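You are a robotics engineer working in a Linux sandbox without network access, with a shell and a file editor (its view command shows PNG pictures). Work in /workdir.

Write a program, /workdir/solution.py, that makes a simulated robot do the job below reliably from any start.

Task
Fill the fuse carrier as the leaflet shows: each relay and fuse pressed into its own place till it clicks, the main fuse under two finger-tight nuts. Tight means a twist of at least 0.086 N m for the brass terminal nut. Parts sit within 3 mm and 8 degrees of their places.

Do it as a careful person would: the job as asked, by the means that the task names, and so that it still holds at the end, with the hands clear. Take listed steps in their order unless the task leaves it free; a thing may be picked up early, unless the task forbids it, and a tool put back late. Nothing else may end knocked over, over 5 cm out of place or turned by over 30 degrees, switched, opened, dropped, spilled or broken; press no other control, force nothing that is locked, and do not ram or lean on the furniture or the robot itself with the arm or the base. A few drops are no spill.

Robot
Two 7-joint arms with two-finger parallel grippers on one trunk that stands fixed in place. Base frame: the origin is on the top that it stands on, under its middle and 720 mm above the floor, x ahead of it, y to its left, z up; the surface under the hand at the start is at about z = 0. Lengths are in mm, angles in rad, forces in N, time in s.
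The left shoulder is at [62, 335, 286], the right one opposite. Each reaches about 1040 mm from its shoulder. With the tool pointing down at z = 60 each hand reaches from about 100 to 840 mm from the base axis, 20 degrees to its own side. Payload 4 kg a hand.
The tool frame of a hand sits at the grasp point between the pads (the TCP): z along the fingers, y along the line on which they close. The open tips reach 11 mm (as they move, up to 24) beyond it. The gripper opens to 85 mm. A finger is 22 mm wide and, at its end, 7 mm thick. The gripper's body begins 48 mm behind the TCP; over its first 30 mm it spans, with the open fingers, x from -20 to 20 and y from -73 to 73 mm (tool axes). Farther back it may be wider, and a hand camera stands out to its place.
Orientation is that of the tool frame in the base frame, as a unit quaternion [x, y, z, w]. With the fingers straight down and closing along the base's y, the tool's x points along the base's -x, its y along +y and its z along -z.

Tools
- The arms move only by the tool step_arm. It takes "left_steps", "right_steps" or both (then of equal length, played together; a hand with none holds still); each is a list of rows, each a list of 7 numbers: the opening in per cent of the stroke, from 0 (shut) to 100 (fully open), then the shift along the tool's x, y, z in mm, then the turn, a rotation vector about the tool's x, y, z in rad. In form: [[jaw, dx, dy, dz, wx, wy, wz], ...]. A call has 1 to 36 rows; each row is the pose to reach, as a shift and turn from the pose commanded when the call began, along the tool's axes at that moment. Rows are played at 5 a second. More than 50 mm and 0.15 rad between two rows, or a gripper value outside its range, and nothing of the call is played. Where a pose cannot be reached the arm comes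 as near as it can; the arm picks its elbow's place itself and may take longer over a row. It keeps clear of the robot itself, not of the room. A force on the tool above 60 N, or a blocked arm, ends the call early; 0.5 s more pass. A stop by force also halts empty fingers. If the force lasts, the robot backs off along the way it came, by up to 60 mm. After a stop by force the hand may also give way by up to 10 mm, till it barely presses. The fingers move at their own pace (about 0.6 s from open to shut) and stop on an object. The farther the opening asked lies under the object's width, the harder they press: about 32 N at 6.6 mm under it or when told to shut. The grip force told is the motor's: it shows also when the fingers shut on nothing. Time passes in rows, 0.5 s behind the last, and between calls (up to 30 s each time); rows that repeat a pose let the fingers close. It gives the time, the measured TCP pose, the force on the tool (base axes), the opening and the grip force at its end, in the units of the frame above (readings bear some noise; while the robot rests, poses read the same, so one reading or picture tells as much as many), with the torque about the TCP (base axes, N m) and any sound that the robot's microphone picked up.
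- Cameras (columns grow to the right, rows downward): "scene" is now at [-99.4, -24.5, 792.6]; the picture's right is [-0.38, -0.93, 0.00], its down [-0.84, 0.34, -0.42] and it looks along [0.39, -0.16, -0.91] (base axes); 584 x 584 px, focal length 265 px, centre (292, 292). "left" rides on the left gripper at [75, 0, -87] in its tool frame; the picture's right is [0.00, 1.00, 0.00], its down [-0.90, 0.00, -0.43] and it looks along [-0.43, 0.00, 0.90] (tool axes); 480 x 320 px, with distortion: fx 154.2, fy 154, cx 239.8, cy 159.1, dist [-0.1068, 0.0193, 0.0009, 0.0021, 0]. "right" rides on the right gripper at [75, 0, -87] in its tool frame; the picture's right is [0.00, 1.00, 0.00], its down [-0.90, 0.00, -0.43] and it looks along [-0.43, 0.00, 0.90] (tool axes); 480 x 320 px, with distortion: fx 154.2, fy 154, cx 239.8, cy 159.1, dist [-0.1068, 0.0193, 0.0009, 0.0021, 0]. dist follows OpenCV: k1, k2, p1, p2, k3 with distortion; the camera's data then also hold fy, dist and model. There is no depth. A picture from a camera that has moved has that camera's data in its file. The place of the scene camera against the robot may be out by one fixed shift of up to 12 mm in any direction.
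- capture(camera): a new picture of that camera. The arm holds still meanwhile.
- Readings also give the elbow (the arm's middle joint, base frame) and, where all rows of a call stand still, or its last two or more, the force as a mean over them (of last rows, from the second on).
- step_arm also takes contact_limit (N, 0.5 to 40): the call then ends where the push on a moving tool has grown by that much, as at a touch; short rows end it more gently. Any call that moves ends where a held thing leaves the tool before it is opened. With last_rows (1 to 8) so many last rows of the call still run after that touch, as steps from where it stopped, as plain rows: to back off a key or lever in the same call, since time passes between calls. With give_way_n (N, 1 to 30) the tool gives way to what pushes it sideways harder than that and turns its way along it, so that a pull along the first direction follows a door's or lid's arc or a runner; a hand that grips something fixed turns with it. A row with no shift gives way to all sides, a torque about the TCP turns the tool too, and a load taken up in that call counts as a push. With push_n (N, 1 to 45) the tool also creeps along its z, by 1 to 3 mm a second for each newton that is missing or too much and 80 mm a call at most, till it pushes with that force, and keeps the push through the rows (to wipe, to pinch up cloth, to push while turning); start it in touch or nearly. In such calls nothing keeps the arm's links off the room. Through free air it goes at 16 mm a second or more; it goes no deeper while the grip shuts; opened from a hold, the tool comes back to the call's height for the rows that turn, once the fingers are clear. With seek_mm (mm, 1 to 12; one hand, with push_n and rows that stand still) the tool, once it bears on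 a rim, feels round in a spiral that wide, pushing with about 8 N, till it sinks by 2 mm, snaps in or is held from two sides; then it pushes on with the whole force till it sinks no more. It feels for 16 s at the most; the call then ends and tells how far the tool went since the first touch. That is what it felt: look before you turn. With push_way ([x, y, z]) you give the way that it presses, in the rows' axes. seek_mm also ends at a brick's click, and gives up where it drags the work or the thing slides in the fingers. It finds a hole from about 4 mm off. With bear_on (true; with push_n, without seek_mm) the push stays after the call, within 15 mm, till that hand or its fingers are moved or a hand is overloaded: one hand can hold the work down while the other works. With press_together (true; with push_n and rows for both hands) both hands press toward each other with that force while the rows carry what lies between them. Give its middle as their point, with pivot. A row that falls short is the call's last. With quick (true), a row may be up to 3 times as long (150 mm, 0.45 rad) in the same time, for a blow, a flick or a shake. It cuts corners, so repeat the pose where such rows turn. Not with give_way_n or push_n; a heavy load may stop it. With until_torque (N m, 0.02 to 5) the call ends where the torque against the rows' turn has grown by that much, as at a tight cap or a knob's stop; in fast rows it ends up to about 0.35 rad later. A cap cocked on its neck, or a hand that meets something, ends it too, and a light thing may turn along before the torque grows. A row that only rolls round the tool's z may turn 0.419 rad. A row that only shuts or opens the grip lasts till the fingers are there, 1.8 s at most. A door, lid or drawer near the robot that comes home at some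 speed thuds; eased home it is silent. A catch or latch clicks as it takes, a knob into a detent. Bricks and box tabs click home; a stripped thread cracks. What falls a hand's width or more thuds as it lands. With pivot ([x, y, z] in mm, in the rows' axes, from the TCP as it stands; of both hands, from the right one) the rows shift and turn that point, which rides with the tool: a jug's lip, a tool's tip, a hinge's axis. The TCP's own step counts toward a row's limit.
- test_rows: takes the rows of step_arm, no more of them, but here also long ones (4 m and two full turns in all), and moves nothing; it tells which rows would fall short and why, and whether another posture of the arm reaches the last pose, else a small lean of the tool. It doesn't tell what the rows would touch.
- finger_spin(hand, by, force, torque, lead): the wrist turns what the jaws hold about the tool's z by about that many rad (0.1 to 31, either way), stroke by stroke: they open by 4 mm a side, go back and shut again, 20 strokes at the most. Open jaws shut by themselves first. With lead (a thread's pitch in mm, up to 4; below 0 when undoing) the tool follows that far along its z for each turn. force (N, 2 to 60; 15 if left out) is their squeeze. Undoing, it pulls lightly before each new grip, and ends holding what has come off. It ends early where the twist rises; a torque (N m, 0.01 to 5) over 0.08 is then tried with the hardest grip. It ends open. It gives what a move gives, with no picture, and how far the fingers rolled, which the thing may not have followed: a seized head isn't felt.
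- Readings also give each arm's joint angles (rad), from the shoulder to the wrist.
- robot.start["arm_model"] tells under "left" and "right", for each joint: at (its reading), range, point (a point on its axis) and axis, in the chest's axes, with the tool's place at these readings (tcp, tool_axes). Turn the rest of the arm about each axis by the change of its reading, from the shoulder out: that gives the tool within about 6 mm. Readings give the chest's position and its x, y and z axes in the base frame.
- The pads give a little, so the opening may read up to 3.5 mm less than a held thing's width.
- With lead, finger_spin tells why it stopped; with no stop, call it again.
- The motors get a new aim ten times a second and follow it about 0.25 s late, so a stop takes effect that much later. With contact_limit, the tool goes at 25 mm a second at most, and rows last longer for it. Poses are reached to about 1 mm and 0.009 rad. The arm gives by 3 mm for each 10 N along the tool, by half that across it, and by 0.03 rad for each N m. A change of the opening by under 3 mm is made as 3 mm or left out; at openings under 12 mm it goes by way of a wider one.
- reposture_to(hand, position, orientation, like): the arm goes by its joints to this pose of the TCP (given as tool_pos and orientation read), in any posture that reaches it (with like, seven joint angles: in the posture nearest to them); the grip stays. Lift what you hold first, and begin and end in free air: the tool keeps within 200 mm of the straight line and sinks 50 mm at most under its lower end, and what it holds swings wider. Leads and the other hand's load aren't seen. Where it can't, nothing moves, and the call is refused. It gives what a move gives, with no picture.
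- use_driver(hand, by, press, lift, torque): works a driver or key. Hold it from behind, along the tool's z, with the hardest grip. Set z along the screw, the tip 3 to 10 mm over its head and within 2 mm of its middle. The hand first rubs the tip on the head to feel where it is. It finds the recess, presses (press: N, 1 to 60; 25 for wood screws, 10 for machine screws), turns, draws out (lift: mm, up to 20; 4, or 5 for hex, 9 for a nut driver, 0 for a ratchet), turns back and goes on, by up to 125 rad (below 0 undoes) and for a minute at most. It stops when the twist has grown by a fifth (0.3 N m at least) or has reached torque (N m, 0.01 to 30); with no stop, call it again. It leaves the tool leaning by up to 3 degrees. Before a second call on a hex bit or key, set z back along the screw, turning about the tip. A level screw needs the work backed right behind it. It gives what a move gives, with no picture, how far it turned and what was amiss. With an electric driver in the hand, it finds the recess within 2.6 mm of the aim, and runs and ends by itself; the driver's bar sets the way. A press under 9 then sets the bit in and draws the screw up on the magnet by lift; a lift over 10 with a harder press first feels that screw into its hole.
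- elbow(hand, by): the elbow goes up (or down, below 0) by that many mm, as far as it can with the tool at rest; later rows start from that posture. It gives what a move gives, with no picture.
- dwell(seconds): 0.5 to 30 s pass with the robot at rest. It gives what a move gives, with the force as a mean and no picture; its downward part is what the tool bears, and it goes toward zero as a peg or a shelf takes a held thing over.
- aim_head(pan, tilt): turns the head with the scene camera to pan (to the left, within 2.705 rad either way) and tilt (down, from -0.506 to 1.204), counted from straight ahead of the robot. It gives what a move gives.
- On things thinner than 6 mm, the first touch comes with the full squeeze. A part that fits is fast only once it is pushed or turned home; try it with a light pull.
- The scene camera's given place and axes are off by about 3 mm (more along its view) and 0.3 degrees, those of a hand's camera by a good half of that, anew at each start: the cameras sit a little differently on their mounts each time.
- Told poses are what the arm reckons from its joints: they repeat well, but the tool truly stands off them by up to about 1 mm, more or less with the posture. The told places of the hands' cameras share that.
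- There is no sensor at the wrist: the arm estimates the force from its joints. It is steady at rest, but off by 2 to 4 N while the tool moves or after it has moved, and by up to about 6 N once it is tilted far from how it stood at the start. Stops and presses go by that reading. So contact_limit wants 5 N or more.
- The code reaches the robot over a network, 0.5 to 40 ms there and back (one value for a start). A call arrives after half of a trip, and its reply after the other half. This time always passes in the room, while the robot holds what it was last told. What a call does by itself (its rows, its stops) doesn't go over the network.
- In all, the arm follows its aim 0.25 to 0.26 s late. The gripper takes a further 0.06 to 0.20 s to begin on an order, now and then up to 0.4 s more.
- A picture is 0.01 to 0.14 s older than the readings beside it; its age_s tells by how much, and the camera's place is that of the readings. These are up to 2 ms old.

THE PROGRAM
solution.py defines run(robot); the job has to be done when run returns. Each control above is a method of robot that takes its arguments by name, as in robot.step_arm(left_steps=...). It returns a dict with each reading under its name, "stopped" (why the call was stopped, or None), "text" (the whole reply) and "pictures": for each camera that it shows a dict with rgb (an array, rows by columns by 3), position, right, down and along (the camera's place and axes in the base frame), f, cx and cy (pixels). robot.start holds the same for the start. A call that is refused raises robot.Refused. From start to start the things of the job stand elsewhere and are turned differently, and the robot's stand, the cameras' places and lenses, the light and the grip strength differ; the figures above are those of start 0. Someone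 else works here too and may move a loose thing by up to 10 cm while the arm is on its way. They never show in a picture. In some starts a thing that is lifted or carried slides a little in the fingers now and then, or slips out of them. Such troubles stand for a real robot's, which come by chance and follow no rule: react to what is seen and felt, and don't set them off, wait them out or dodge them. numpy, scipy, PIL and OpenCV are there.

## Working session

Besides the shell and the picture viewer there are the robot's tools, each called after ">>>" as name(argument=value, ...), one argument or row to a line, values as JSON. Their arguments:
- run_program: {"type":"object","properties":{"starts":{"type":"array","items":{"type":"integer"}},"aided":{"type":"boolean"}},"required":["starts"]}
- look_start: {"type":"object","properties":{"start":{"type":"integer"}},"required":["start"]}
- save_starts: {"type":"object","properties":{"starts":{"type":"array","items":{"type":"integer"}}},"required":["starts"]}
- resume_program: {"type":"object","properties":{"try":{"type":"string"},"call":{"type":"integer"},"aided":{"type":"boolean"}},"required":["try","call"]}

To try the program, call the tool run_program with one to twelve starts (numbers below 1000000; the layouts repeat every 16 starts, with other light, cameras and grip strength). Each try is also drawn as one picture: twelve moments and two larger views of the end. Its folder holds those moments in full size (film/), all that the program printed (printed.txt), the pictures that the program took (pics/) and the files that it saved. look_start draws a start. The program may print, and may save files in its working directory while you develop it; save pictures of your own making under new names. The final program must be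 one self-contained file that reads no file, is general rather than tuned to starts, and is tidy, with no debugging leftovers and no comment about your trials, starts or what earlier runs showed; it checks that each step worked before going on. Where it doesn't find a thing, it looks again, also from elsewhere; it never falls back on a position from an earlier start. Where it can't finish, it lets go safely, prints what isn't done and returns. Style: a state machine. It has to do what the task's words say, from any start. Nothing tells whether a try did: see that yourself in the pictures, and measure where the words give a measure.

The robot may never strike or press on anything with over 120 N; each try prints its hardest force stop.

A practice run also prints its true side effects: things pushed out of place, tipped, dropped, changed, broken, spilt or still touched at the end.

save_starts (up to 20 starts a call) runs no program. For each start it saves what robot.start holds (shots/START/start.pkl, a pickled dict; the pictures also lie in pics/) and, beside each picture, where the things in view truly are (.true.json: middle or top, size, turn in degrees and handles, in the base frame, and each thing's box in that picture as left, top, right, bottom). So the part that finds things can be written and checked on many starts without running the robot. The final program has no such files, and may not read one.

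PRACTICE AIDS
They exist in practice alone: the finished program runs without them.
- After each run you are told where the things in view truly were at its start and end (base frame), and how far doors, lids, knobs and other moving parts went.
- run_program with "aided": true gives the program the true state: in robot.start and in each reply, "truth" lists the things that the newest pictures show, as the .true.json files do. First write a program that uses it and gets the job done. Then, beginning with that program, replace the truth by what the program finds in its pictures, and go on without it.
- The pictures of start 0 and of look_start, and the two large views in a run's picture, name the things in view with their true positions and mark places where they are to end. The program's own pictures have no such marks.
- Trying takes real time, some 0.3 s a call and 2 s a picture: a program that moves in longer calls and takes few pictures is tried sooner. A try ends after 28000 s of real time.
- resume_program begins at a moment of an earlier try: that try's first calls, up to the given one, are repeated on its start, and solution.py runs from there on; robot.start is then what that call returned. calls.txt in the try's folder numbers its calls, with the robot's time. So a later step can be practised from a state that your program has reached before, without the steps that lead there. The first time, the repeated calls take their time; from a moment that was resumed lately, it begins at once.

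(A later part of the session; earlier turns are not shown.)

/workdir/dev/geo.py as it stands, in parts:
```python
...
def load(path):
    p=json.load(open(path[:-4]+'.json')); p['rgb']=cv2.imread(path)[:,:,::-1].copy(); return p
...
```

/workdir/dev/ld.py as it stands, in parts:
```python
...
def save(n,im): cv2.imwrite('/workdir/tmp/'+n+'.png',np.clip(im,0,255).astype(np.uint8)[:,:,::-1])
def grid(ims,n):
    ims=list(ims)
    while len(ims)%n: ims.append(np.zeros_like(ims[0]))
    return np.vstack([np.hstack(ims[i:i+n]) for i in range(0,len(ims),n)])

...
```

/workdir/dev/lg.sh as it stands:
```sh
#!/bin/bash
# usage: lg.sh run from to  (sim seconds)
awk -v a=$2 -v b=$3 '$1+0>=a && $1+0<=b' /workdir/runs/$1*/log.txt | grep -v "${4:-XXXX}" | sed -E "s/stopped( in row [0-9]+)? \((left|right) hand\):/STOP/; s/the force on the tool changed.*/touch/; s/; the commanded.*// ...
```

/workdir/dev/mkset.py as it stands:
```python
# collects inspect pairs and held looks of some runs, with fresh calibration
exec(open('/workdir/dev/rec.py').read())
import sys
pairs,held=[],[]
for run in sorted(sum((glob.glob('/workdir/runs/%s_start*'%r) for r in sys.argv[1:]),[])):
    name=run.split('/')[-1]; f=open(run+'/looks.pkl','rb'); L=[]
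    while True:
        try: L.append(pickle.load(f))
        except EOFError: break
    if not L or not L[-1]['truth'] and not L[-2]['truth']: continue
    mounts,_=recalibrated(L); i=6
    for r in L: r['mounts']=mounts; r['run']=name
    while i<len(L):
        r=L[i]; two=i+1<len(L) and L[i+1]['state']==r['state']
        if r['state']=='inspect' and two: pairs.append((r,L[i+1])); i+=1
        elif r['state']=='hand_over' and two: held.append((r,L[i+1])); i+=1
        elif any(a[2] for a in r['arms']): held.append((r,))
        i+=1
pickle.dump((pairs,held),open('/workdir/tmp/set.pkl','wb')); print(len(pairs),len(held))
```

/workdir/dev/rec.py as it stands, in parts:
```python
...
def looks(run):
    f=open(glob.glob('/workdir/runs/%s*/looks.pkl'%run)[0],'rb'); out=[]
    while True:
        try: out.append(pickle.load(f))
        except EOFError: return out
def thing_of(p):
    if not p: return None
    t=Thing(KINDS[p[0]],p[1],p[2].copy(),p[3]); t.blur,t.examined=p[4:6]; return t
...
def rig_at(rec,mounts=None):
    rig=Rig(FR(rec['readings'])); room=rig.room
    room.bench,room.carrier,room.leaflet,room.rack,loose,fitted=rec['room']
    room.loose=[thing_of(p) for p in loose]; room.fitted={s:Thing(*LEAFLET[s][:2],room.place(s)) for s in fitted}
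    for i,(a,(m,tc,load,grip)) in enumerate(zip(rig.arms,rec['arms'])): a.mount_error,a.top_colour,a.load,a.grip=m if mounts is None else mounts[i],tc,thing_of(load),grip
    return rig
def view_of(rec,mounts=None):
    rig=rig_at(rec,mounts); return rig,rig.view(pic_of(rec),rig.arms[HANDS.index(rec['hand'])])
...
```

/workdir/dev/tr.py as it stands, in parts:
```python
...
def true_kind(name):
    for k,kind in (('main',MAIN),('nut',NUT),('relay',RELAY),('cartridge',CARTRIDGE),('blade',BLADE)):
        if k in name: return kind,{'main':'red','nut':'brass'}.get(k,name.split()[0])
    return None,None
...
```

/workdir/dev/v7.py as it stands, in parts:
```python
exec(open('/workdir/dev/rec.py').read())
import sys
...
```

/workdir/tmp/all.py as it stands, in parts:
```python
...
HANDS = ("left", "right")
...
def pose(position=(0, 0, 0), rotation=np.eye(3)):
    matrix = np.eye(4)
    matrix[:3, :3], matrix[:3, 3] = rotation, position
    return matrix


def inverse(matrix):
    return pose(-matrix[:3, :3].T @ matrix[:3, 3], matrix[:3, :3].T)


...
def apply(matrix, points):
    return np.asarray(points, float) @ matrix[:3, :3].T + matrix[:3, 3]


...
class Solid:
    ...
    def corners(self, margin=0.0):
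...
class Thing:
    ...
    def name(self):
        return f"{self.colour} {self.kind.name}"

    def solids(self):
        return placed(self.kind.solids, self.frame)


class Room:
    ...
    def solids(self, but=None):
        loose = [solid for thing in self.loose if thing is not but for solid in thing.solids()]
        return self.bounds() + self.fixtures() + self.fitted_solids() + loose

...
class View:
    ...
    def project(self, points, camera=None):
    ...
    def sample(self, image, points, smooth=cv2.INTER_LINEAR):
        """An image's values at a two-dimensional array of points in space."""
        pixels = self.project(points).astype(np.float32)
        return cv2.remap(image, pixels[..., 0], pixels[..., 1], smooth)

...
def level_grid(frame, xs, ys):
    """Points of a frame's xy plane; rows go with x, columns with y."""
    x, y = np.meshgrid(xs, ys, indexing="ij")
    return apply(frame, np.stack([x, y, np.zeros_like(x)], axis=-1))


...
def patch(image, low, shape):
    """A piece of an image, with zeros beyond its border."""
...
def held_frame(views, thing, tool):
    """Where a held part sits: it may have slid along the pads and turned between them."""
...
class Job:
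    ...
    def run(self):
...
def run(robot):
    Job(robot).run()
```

```bash
cd /workdir; cat dev/tr.py; cat > dev/v8.py <<'E'
# v8.py RUN n n n ... : crops of the held part (or the step's thing) in those looks
exec(open('/workdir/dev/rec.py').read())
import sys
ims=[]; N=int(__import__('os').environ.get('N',80)); K=int(__import__('os').environ.get('K',3))
for arg in sys.argv[1:]:
    if '_' in arg: L=looks(arg); run=arg; continue
    r=L[int(arg)]; rig,v=view_of(r); th=next((a.load for a in rig.arms if a.load),None) or thing_of(r['thing'])
    c=v.project(th.middle).round().astype(int)-N//2
    im=patch(v.rgb,c,np.array((N,N))); im=cv2.resize(255*(im/255)**0.7,None,fx=K,fy=K,interpolation=cv2.INTER_CUBIC).clip(0,255).astype(np.uint8)
    for p in apply(th.frame,th.kind.solids[0].corners()): cv2.circle(im,tuple(((v.project(p)+0.5-c)*K).astype(int)),2,(255,0,255),-1)
    cv2.putText(im,'%s %s %s %s'%(run[9:],arg,r['state'][:6],r['hand'][0]),(2,12),0,.42,(255,255,0),1,cv2.LINE_AA); ims.append(im)
save('a',grid(ims,int(__import__('os').environ.get('C',5))))
E
dev/lg.sh 017_start22 633 720 | grep "look\|STATE\|examine" | cut -c1-170; dev/lg.sh 017_start24 656 696 | grep "look\|STATE\|examine" | cut -c1-170
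```

```text
# truth helpers (development only)
def true_things(r):
    t=r.get('truth') if isinstance(r,dict) else None
    if t is None: return []
    return t['things'] if isinstance(t,dict) else t
def true_kind(name):
    for k,kind in (('main',MAIN),('nut',NUT),('relay',RELAY),('cartridge',CARTRIDGE),('blade',BLADE)):
        if k in name: return kind,{'main':'red','nut':'brass'}.get(k,name.split()[0])
    return None,None
def true_frame(t):
    kind,col=true_kind(t['name']); yaw=t['yaw']; c=t['centre']
    def lie(d,up):
        z=-np.array([np.cos(np.radians(d)),np.sin(np.radians(d)),0])
        if up=='-y': y=-Z; x=np.cross(y,z)
        else: x=Z; y=np.cross(z,x)
        return pose(c,np.array([x,y,z]).T)
    if t['tilt']<45 or kind in(MAIN,NUT): return pose(c,turn(Z*np.radians(yaw+90)))
    if kind is RELAY: return lie(yaw,'-y')
    if kind is BLADE: return lie(yaw+180,'-y')
    return lie(yaw+90,'x')
 633.1 STATE done black relay for (40, 76) step 3 cpu 31
 633.1 STATE next_step step 3 cpu 31
 633.1 STATE find grey relay for (40, 31) step 4 cpu 31
 633.1 STATE inspect step 4 cpu 31
 636.4 #330 look 30 left
 638.9 #332 look 31 left
 638.9 examine black relay [464.5 15.5 14. ] -> grey relay m0.75 at [455.9 6.6 14. ] z[0.77, 0.64, 0.0] | err [-1.1 -0.4 0. ] yaw -140.0 tilt 90
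 638.9 STATE pick step 4 cpu 32
 649.7 STATE carry step 4 left cpu 33
 649.7 STATE hand_over step 4 left cpu 33
 666.2 #345 look 32 left
 666.2 #346 look 33 right
 675.1 #352 look 34 right
 675.1 #353 look 35 left
 675.1 STATE carry step 4 right cpu 33
 675.1 STATE park step 4 right cpu 34
 688.3 STATE inspect step 4 cpu 34
 695.7 #363 look 36 left
 698.1 #365 look 37 left
 698.1 examine grey relay [440.1 -0.1 24.3] -> grey relay m0.82 at [439.5 1.3 18.5] z[0.0, 0.0, 1.0] | err [-0.5 -0.7 -0.5] yaw -180.0 tilt 0
 698.1 STATE pick step 4 cpu 35
 708.9 STATE carry step 4 left cpu 35
 708.9 STATE line_up step 4 left cpu 35
 715.2 #375 look 38 left
 715.2 STATE carry step 4 left cpu 35
 715.2 STATE line_up step 4 left cpu 35
 719.0 #378 look 39 left
 719.0 STATE carry step 4 left cpu 35
 719.0 STATE line_up step 4 left cpu 35
 656.2 STATE done grey relay for (40, 31) step 4 cpu 31
 656.2 STATE next_step step 4 cpu 31
 656.2 STATE find black relay for (40, -14) step 5 cpu 31
 656.2 STATE inspect step 5 cpu 31
 662.5 #363 look 37 right
 664.9 #365 look 38 right
 664.9 examine black relay [70.3 118.6 14. ] -> black relay m0.70 at [77. 107.2 14. ] z[-0.42, 0.91, 0.0] | err [4. -10.8 0. ] yaw 115.0 tilt 90 WRONG
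 664.9 STATE pick step 5 cpu 32
 675.1 STATE carry step 5 right cpu 32
 675.1 STATE hand_over step 5 right cpu 33
 695.1 #377 look 39 right
 695.1 #378 look 40 left
```

```bash
cd /workdir; N=90 K=3 python3 dev/v8.py 017_start22 30 31 32 33 34 35 36 37 38 39 017_start24 37 38 39 40 41 42 43 44
```

```text
(no output)
```

View /workdir/tmp/a.png

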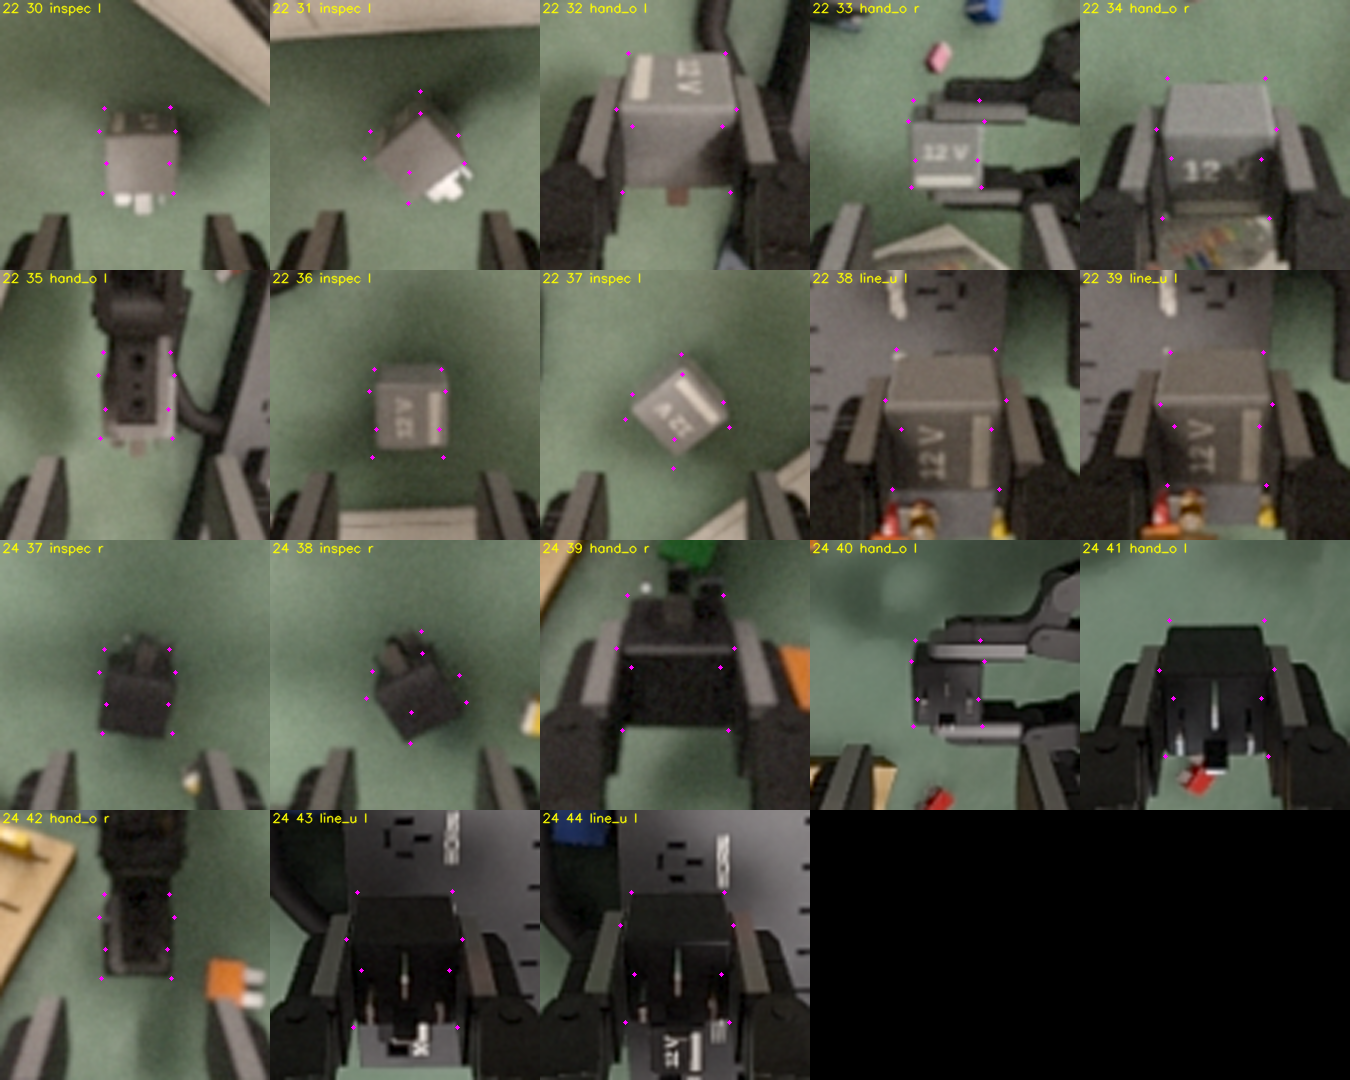

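```bash
cd /workdir; cat > dev/v9.py <<'E'
# true slides within one hold
exec(open('/workdir/dev/rec.py').read())
for run in sorted(glob.glob('/workdir/runs/017_start*')):
    L=looks(run.split('/')[-1]); prev=None; out=[]; n=0
    for r in L:
        i=next((i for i,a in enumerate(r['arms']) if a[2]),None)
        if i is None: prev=None; continue
        th=thing_of(r['arms'][i][2]); rd=r['readings']; h=HANDS[i]
        tool=pose(rd[h+'_tool_pos'],Rotation.from_quat(rd[h+'_orientation']).as_matrix())
        ts=[t for t in r['truth'] if true_kind(t['name'])==th.sort]
        if not ts: continue
        t=min(ts,key=lambda t:np.linalg.norm(t['centre']-th.middle))
        if np.linalg.norm(t['centre']-th.middle)>30: continue
        loc=apply(inverse(tool),t['centre'])
        if prev and prev[0]==(i,r['step']):
            d=loc-prev[1]; n+=1
            if np.linalg.norm(d)>2.2: out.append('%d %s %s>%s %s g%s'%(r['n'],th.kind.name[:5],prev[2][:4],r['state'][:4],d.round(0).astype(int),(-tool[2,:3]).round(1)))
        prev=((i,r['step']),loc,r['state'])
    print(run[-7:],n,'; '.join(out))
E
python3 dev/v9.py; grep -h "left the tool" runs/017*/log.txt | cut -c1-150 | head -20
```

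```text
start16 55 
start17 73 165 blade hand>line [2 0 3] g[-0.1  0.   1. ]; 177 blade hand>line [3 0 3] g[ 0. -0.  1.]
start18 45 209 blade hand>line [2 0 1] g[ 0.1 -0.   1. ]
start20 66 77 relay hand>hand [-2  0  0] g[-0.9  0.3  0.3]; 178 relay hand>hand [-4  1  1] g[-0.9 -0.1  0.3]
start21 49 44 relay hand>line [ 1 -1  4] g[0. 0. 1.]; 307 blade line>line [-1 -2  1] g[0. 0. 1.]
start22 108 68 relay line>line [0 0 3] g[-0.1  0.   1. ]
start23 32 
start24 49 67 relay line>line [ 2  0 -2] g[-0.1 -0.   1. ]; 68 relay line>line [-2  0  3] g[-0.1 -0.   1. ]
 327.9     #167 repost l 0  [448.1  56.  107. ] gap 0.0 F [-1.8 -1.5  1.2] j7 -1.82 stopped (left hand): the held thing left the tool; the commanded p
1824.7     #994 step_a l 3  [389.9 -16.8 180.2] gap 40.0 F [-1.6  1.7 -1.5] j7 1.38 heard: thud stopped in row 2 (right hand): the held thing left the
 717.3     #387 repost r 0  [342.2 154.4 181.3] gap 0.0 F [-1.8  0.5 -4.2] j7 1.72 heard: thud stopped (right hand): the held thing left the tool; the
1847.1     #997 step_a r 3  [137.9  80.8  28. ] gap 22.4 F [-1.   1.8  0.2] j7 0.83 stopped in row 3 (right hand): the held thing left the tool; the c
1878.4     #1012 repost r 0  [194.    0.4 145.9] gap 0.0 F [-0.5  1.2 -2.8] j7 -0.74 stopped (right hand): the held thing left the tool; the commanded
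 782.5     #436 repost r 0  [314.6 100.1 125.9] gap 0.0 F [0.1 1.  0.6] j7 -2.40 heard: thud stopped (right hand): the held thing left the tool; the c
 845.6     #462 repost r 0  [238.1 -57.   89.4] gap 0.0 F [-0.6  1.6  0.5] j7 -0.67 stopped (right hand): the held thing left the tool; the commanded 
 873.8     #478 repost r 0  [296.2  -4.4  85.6] gap 0.0 F [-1.5  0.9  1.7] j7 -0.94 stopped (right hand): the held thing left the tool; the commanded 
 983.1     #543 repost r 0  [184.5 -68.8 176.7] gap 0.0 F [-1.7 -2.4  0. ] j7 -1.43 heard: thud stopped (right hand): the held thing left the tool; th
1588.6     #867 repost r 0  [ 265.9 -111.1  125.9] gap 0.0 F [-0.1  0.4  0.3] j7 1.83 stopped (right hand): the held thing left the tool; the commande
1612.8     #878 step_a r 3  [ 202.1 -448.4   27.1] gap 9.1 F [-0.8 -1.5  2.6] j7 2.33 stopped in row 2 (right hand): the held thing left the tool; the
 782.0     #422 repost r 0  [268.9  45.4  90.2] gap 0.0 F [-2.4  2.4  0.6] j7 -0.52 stopped (right hand): the held thing left the tool; the commanded 
 814.4     #440 repost r 0  [308.  178.1 234.9] gap 0.0 F [0.1 3.9 0.6] j7 -1.18 heard: thud stopped (right hand): the held thing left the tool; the c
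1195.9     #643 repost l 0  [246.1  89.8  81.1] gap 0.0 F [-2.2  0.4 -0.8] j7 1.44 stopped (left hand): the held thing left the tool; the commanded po
```

```bash
cd /workdir; cat > dev/v10.py <<'E'
exec(open('/workdir/dev/rec.py').read())
ims=[]
for run in ('017_start16','017_start18','017_start20','017_start23'):
    L=looks(run); seen=set()
    for i,r in enumerate(L):
        k=next((k for k,a in enumerate(r['arms']) if a[2]),None)
        if k is None or r['state']!='hand_over' or r['arms'][k][2][0]!='relay' or HANDS[k]==r['hand'] or r['step'] in seen: continue
        seen.add(r['step'])
        rig,v=view_of(r); th=rig.arms[k].load; tool=rig.arms[k].tool
        f=held_frame([view_of(L[i-1])[1],v],th,tool)
        g=level_grid(f@pose(Z*18.5),np.arange(18,-18,-.2),np.arange(18,-18,-.2))
        im=(255*(v.sample(v.rgb,g,cv2.INTER_CUBIC).clip(0,255)/255)**.7).astype(np.uint8); cv2.rectangle(im,(20,20),(160,160),(255,0,255)); ims.append(im)
save('a',grid(ims,8))
E
python3 dev/v10.py
```

```text
(no output)
```

View /workdir/tmp/a.png

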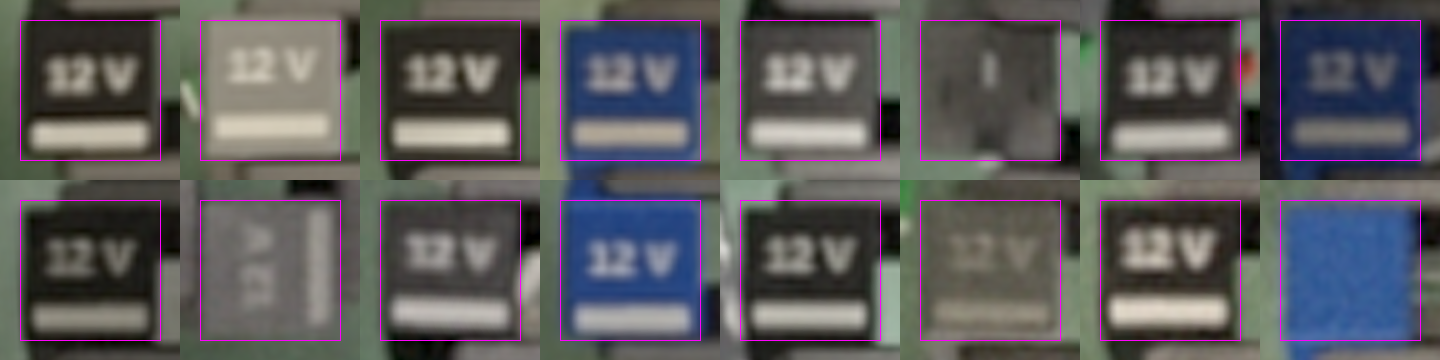

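```bash
cd /workdir; cat > dev/v11.py <<'E'
# errors of predicted and fitted grips, by situation
exec(open('/workdir/dev/rec.py').read())
import sys,collections
def cases():
    pairs,held=pickle.load(open('/workdir/tmp/set.pkl','rb')); out=[]; last=None
    for recs in held:
        r=recs[0]; i=next(i for i,a in enumerate(r['arms']) if a[2]); key=(r['run'],r['step'],i)
        sit=r['state'][:4]+('2' if last and last[0]==key and last[1]==r['state'] and r['n']==last[2]+1 else '')
        if r['state']=='hand_over': sit='after' if last and last[1]=='hand_over' and last[0][:2]==key[:2] and last[0][2]!=i and r['n']==last[2]+1 and last[3]=='before' else 'before'
        last=(key,r['state'],recs[-1]['n'],sit)
        th=thing_of(r['arms'][i][2]); ts=[t for q in recs for t in q['truth'] if true_kind(t['name'])==th.sort]
        if ts: out.append((sit,recs,i,min(ts,key=lambda t:np.linalg.norm(t['centre']-th.middle))))
    return out
def one(c):
    sit,recs,i,t=c; rig=rig_at(recs[0],recs[0]['mounts']); arm=rig.arms[i]; th=arm.load; tool=arm.tool
    views=[view_of(r,r['mounts'])[1] for r in recs]; p=th.frame.copy(); f=FIT(views,th,tool)
    return sit,th.kind.name[:5],recs[0]['run'][9:],recs[0]['n'],[np.r_[(m[:3,3]-t['centre'])@tool[:3,:3],np.degrees(np.arccos(m[2,2]))-t['tilt']] for m in (p,f)]
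FIT=held_frame
if __name__=='__main__':
    from multiprocessing import Pool
    res=Pool(4).map(one,[c for c in cases() if c[0] in ('before','after','line')]); g=collections.defaultdict(list)
    for sit,k,run,n,e in res: g[sit,k].append(e)
    for key in sorted(g):
        e=np.array(g[key]); q=lambda a:'%.1f/%.1f/%.1f'%tuple(np.percentile(np.abs(a),(50,85,100)))
        print(*key,len(e),*['| %s x %s z %s tilt %s'%(n,q(e[:,j,0]),q(e[:,j,2]),q(e[:,j,3])) for j,n in enumerate(('pred','fit'))])
    pickle.dump(res,open('/workdir/tmp/res.pkl','wb'))
E
nproc; python3 dev/mkset.py 017; time OMP_NUM_THREADS=1 python3 dev/v11.py
```

```text
2
206 434
after blade 34 | pred x 0.3/0.8/282.5 z 0.7/1.1/6.8 tilt 0.6/1.3/40.2 | fit x 0.5/1.1/283.0 z 0.6/1.0/7.5 tilt 0.6/1.5/40.3
after cartr 16 | pred x 0.3/0.8/1.1 z 0.4/0.9/1.7 tilt 0.6/2.4/2.9 | fit x 0.3/0.8/1.1 z 0.4/1.2/2.0 tilt 0.8/2.7/3.0
after relay 26 | pred x 0.3/0.5/2.4 z 0.6/1.3/2.0 tilt 0.9/1.7/2.7 | fit x 0.5/1.1/2.7 z 0.9/1.5/5.7 tilt 1.6/2.4/3.0
before blade 41 | pred x 0.7/1.2/8.2 z 0.2/0.9/165.7 tilt 0.3/1.0/40.2 | fit x 0.8/1.1/6.8 z 0.4/1.2/165.5 tilt 0.6/1.3/44.8
before cartr 16 | pred x 0.9/1.3/1.4 z 0.4/0.7/2.9 tilt 0.3/0.7/2.3 | fit x 0.6/0.7/1.1 z 0.4/0.8/2.0 tilt 0.6/1.9/4.6
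before relay 52 | pred x 1.9/4.6/11.5 z 2.7/4.5/7.8 tilt 20.4/85.9/169.5 | fit x 2.0/4.3/10.5 z 2.0/4.3/6.9 tilt 22.4/86.1/165.6
line blade 34 | pred x 0.9/3.7/198.2 z 0.5/2.1/128.5 tilt 0.8/1.8/89.9 | fit x 1.4/2.2/198.8 z 0.5/2.9/127.7 tilt 0.9/3.3/89.3
line cartr 15 | pred x 0.6/1.2/1.7 z 0.4/0.9/1.0 tilt 1.8/2.9/3.0 | fit x 0.3/1.8/2.2 z 0.6/1.8/5.1 tilt 1.7/2.7/5.1
line main  6 | pred x 0.6/1.1/1.1 z 0.5/1.2/2.5 tilt 0.3/0.5/0.8 | fit x 0.7/1.2/1.3 z 0.8/1.2/1.7 tilt 1.6/2.2/2.5
line nut 12 | pred x 0.4/1.3/1.5 z 0.3/0.5/0.7 tilt 0.5/1.2/1.9 | fit x 0.6/1.0/1.4 z 0.3/0.8/1.2 tilt 1.4/2.6/4.3
line relay 28 | pred x 0.8/1.5/2.0 z 0.7/1.7/4.7 tilt 1.7/1.9/2.8 | fit x 1.7/2.8/6.1 z 2.0/3.5/6.7 tilt 2.6/10.2/28.5
real	0m30.959s
user	0m58.949s
sys	0m1.529s
```

```bash
cd /workdir; W=210 dev/lg.sh 017_start23 1142 1400 | grep "examine\|grip moved\|TROUBLE\|push_n\|cl6\|STATE \(park\|pick\)" | cut -c1-200 | head -32; echo; W=210 dev/lg.sh 017_start24 1290 1465 | grep "examine\|grip moved\|TROUBLE\|push_n\|cl6\|STATE \(park\|pick\)" | cut -c1-200; echo;  W=210 dev/lg.sh 017_start22 1620 1680 | grep "examine\|grip moved\|TROUBLE\|push_n\|cl6\|STATE \(park\|pick\)" | cut -c1-200
```

```text
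1156.6 examine green cartridge fuse [158. -4.7 6. ] -> green cartridge fuse m0.62 at [157.3 -4.6 6. ] z[-0.96, 0.28, 0.0]
1156.6 STATE pick step 8 cpu 74
1176.3 grip moved [0.2 0. 0. ] turned [-0. 0. -0.] green cartridge fuse m0.62 at [370.4 62.6 90.8] z[0.61, 0.65, 0.44] x[-0.03, -0.54, 0.84]
1185.2 grip moved [-0.6 0. -0.1] turned [-0. -0. 0.] green cartridge fuse m0.62 at [369.9 62.8 91.1] z[0.61, 0.65, 0.44] x[-0.02, -0.55, 0.84]
1195.9 TROUBLE the green cartridge fuse has left the fingers
1203.8 examine green blade fuse [61.8 -426.3 4.5] -> green blade fuse m0.96 at [60.9 -427.1 4.5] z[-0.01, 1.0, 0.0]
1221.3 examine green cartridge fuse [233.5 117.1 13.5] -> green cartridge fuse m0.83 at [232.2 114.5 6. ] z[0.6, -0.8, 0.0]
1221.3 STATE pick step 8 cpu 79
1246.3 grip moved [1.5 0. 0.1] turned [0. 1.1 0. ] green cartridge fuse m0.83 at [205.5 -195.1 138.8] z[-0.5, 0.03, 0.87] x[0.15, -0.98, 0.12]
1255.0 grip moved [0.8 0. -1.2] turned [-0. -4.6 0. ] green cartridge fuse m0.83 at [204.3 -195.5 139.6] z[-0.56, 0.01, 0.83] x[0.15, -0.98, 0.12]
1262.5 grip moved [-0.2 0. 0. ] turned [0. -1.1 -0. ] green cartridge fuse m0.83 at [222.2 -104.8 126.5] z[-0.01, -0.02, 1.0] x[1.0, 0.0, 0.01]
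1267.7 #689 s l 13 cl6 [223. -101.5 82.4] gap 11.9 F [-0.5 0.2 -0.8] j7 0.01 STOP touch
1271.0 #690 s l 10 push_n: 32.0, seek_mm: 4 [222.6 -101.6 74.1] gap 11.9 F [-0.4 -0.9 0.3] j7 -0.00 went: [-0.4, 0.1, -8.2] STOP it sank and bears again, or is held from two sides
1271.0 TROUBLE no click, 6 mm over the seat
1275.1 grip moved [-0.2 0. -0.4] turned [-0. -0.6 -0. ] green cartridge fuse m0.83 at [222.2 -104.7 126.5] z[0.0, -0.01, 1.0] x[1.0, 0.0, -0.0]
1280.3 #699 s l 13 cl6 [223.1 -102.1 83.1] gap 11.9 F [-1.2 -0.5 -0.6] j7 0.05 STOP touch
1287.3 #700 s l 10 push_n: 32.0, seek_mm: 4 [222. -100.3 75.8] gap 11.9 F [0. -1.2 1. ] j7 0.01 went: [-1.2, 1.7, -7.2] STOP it sank and bears again, or is held from two sides
1287.3 TROUBLE no click, 9 mm over the seat
1289.5 STATE park step 8 left cpu 81
1302.9 #704 s l 13 cl6 [199.6 33.3 42.2] gap 11.9 F [0.9 -0.1 0.4] j7 -0.65 STOP touch
1314.4 examine green cartridge fuse [199.6 30. 16. ] -> green cartridge fuse m0.53 at [199.6 29.1 13.5] z[0.0, 0.0, 1.0]
1314.4 STATE pick step 8 cpu 90
1331.4 grip moved [1. 0. -0.2] turned [-0. -4.6 -0. ] green cartridge fuse m0.53 at [221. -104.7 126.5] z[-0.08, -0.0, 1.0] x[1.0, 0.01, 0.08]
1336.7 #724 s l 13 cl6 [225.9 -104.9 82.1] gap 11.9 F [-3.3 -0.9 -0.3] j7 1.24 STOP touch
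1353.8 #725 s l 10 push_n: 32.0, seek_mm: 4 [235.5 -103.9 69.4] gap 11.9 F [3.7 -5.3 6.6] j7 1.39 went: [9.8, 1.5, -12.8]
1353.8 TROUBLE no click, 1 mm over the seat
1365.3 grip moved [-0.4 0. -1.3] turned [0. 30.9 0. ] green cartridge fuse m0.53 at [221.2 -104.8 127.7] z[-0.51, -0.0, 0.86] x[-0.86, -0.0, -0.51]
1365.3 STATE park step 8 left cpu 92
1377.5 #733 s l 13 cl6 [211.2 30.1 36.4] gap 11.9 F [-0.5 1.7 1.5] j7 -0.30
1390.2 examine green cartridge fuse [200. 30.2 12.9] -> green cartridge fuse m0.81 at [206.7 30.4 13.5] z[0.0, 0.0, 1.0]
1390.2 STATE pick step 8 cpu 99

1301.3 examine pink cartridge fuse [425.5 60.3 6. ] -> pink cartridge fuse m0.93 at [424.2 60.9 6. ] z[-0.94, -0.35, 0.0]
1301.3 STATE pick step 7 cpu 58
1326.9 grip moved [-2.3 0. 3.4] turned [0. -6.9 0. ] pink cartridge fuse m0.93 at [420. 203.9 105.7] z[0.05, -0.48, 0.88] x[-0.02, 0.88, 0.48]
1335.9 grip moved [-0. 0. -0.] turned [-0. 0.6 0. ] pink cartridge fuse m0.93 at [420.1 203.9 105.7] z[0.06, -0.48, 0.87] x[-0.01, 0.88, 0.48]
1344.8 grip moved [-0.5 0. -0.2] turned [-0. 2.3 0. ] pink cartridge fuse m0.93 at [317.8 144.5 126.2] z[-0.0, -0.04, 1.0] x[1.0, -0.01, 0.0]
1350.7 #715 s r 12 cl6 [318.7 146.7 79.7] gap 12.4 F [-1.8 -1.8 1.4] j7 0.50 STOP touch
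1353.2 #716 s r 10 push_n: 32.0 [317.9 148. 70.5] gap 12.0 F [-5.3 -10.9 33. ] j7 0.49
1369.9 #717 s r 10 push_n: 32.0, seek_mm: 4 [317. 145.5 70.7] gap 12.0 F [-2.8 0.8 8.2] j7 0.46 went: [-0.8, -2.7, 0.3]
1369.9 TROUBLE no click, 0 mm over the seat
1382.3 grip moved [-2.7 0. 0.5] turned [0. -3.4 -0. ] pink cartridge fuse m0.93 at [318. 148. 126.2] z[0.0, -0.06, 1.0] x[-1.0, 0.0, 0.0]
1386.0 #725 s r 13 cl6 [317.8 142.2 81.6] gap 12.0 F [-0.3 0.6 0. ] j7 -2.13 STOP touch
1388.6 #726 s r 10 push_n: 32.0 [318.2 152.8 68.1] gap 12.0 F [-0.6 9.6 23.8] j7 -2.12
1398.8 #727 s r 10 push_n: 32.0, seek_mm: 4 [318. 154.7 66.8] gap 12.0 F [-0.7 -0.4 -0.4] j7 -2.21 went: [-0.2, 1.7, -1.1] STOP it sank and bears again, or is held from two sides
1398.8 TROUBLE no click, -4 mm over the seat
1410.5 grip moved [4.4 0. -9.3] turned [-0. 36.7 0. ] pink cartridge fuse m0.93 at [318.5 149.4 135.6] z[-0.01, -0.6, 0.8] x[1.0, -0.01, 0.0]
1410.5 STATE park step 7 right cpu 61
1426.2 #735 s r 13 cl6 [298.4 261.8 32.8] gap 12.0 F [-0.4 1. 2.5] j7 -1.37 STOP touch
1438.2 examine pink cartridge fuse [290.5 269.7 15.4] -> pink cartridge fuse m0.52 at [290.8 267.6 13.5] z[0.0, 0.0, 1.0]
1438.2 STATE pick step 7 cpu 69
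1452.7 grip moved [-0.4 0. 0.5] turned [0. 1.1 -0. ] pink cartridge fuse m0.52 at [317.3 145.2 125.4] z[-0.02, 0.0, 1.0] x[1.0, -0.01, 0.02]
1457.1 #754 s r 13 cl6 [318.7 145.9 82.4] gap 14.0 F [1.1 -0.1 1.4] j7 -1.01 STOP touch
1461.0 #755 s r 10 push_n: 32.0, seek_mm: 4 [318.3 145.3 67.5] gap 14.0 F [0.3 1.1 0. ] j7 -1.00 went: [-0.2, -0.2, -10.8] heard: snap STOP it sank and bears again, or is held from two sides

1627.3 grip moved [0.6 0. -1.8] turned [0. 3.4 -0. ] yellow cartridge fuse m0.97 at [228.2 46. 127.8] z[0.0, -0.06, 1.0] | err [0.2 -0. 1.8] yaw -90.0 tilt 0 x[1.0, -0.01, -0.0]
1633.1 #848 s r 13 cl6 [228.2 48.3 81.5] gap 12.0 F [1.5 1.4 -0.8] j7 0.85 STOP touch
1636.7 #849 s r 10 push_n: 32.0, seek_mm: 4 [229. 49.6 75.1] gap 12.0 F [-1. 0.2 2.3] j7 0.82 went: [0.6, 1.3, -5.5] STOP it sank and bears again, or is held from two sides
1636.7 TROUBLE no click, 6 mm over the seat
1649.2 grip moved [-1.5 0. 1.3] turned [0. -2.3 0. ] yellow cartridge fuse m0.97 at [228.3 46.3 124.9] z[-0.0, -0.04, 1.0] | err [0.3 0.3 -0.1] yaw 90.0 tilt 1 x[-1.0, -0.0, -0.0]
1655.1 #858 s r 13 cl6 [228.4 43.1 79.9] gap 12.0 F [-1.1 2.1 -0.5] j7 -2.00 STOP touch
1657.7 #859 s r 10 push_n: 32.0 [228.7 43.2 69.2] gap 12.0 F [-5.2 -6.8 32.8] j7 -1.97 heard: snap
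1675.2 examine green blade fuse [136.5 -97.2 4.5] -> green blade fuse m0.91 at [137. -97.1 4.5] z[0.23, 0.97, 0.0] | brass terminal nut err [-111. 83.9 -50.5] yaw -115.0 tilt 0 WRONG
1675.2 STATE pick step 10 cpu 76
```

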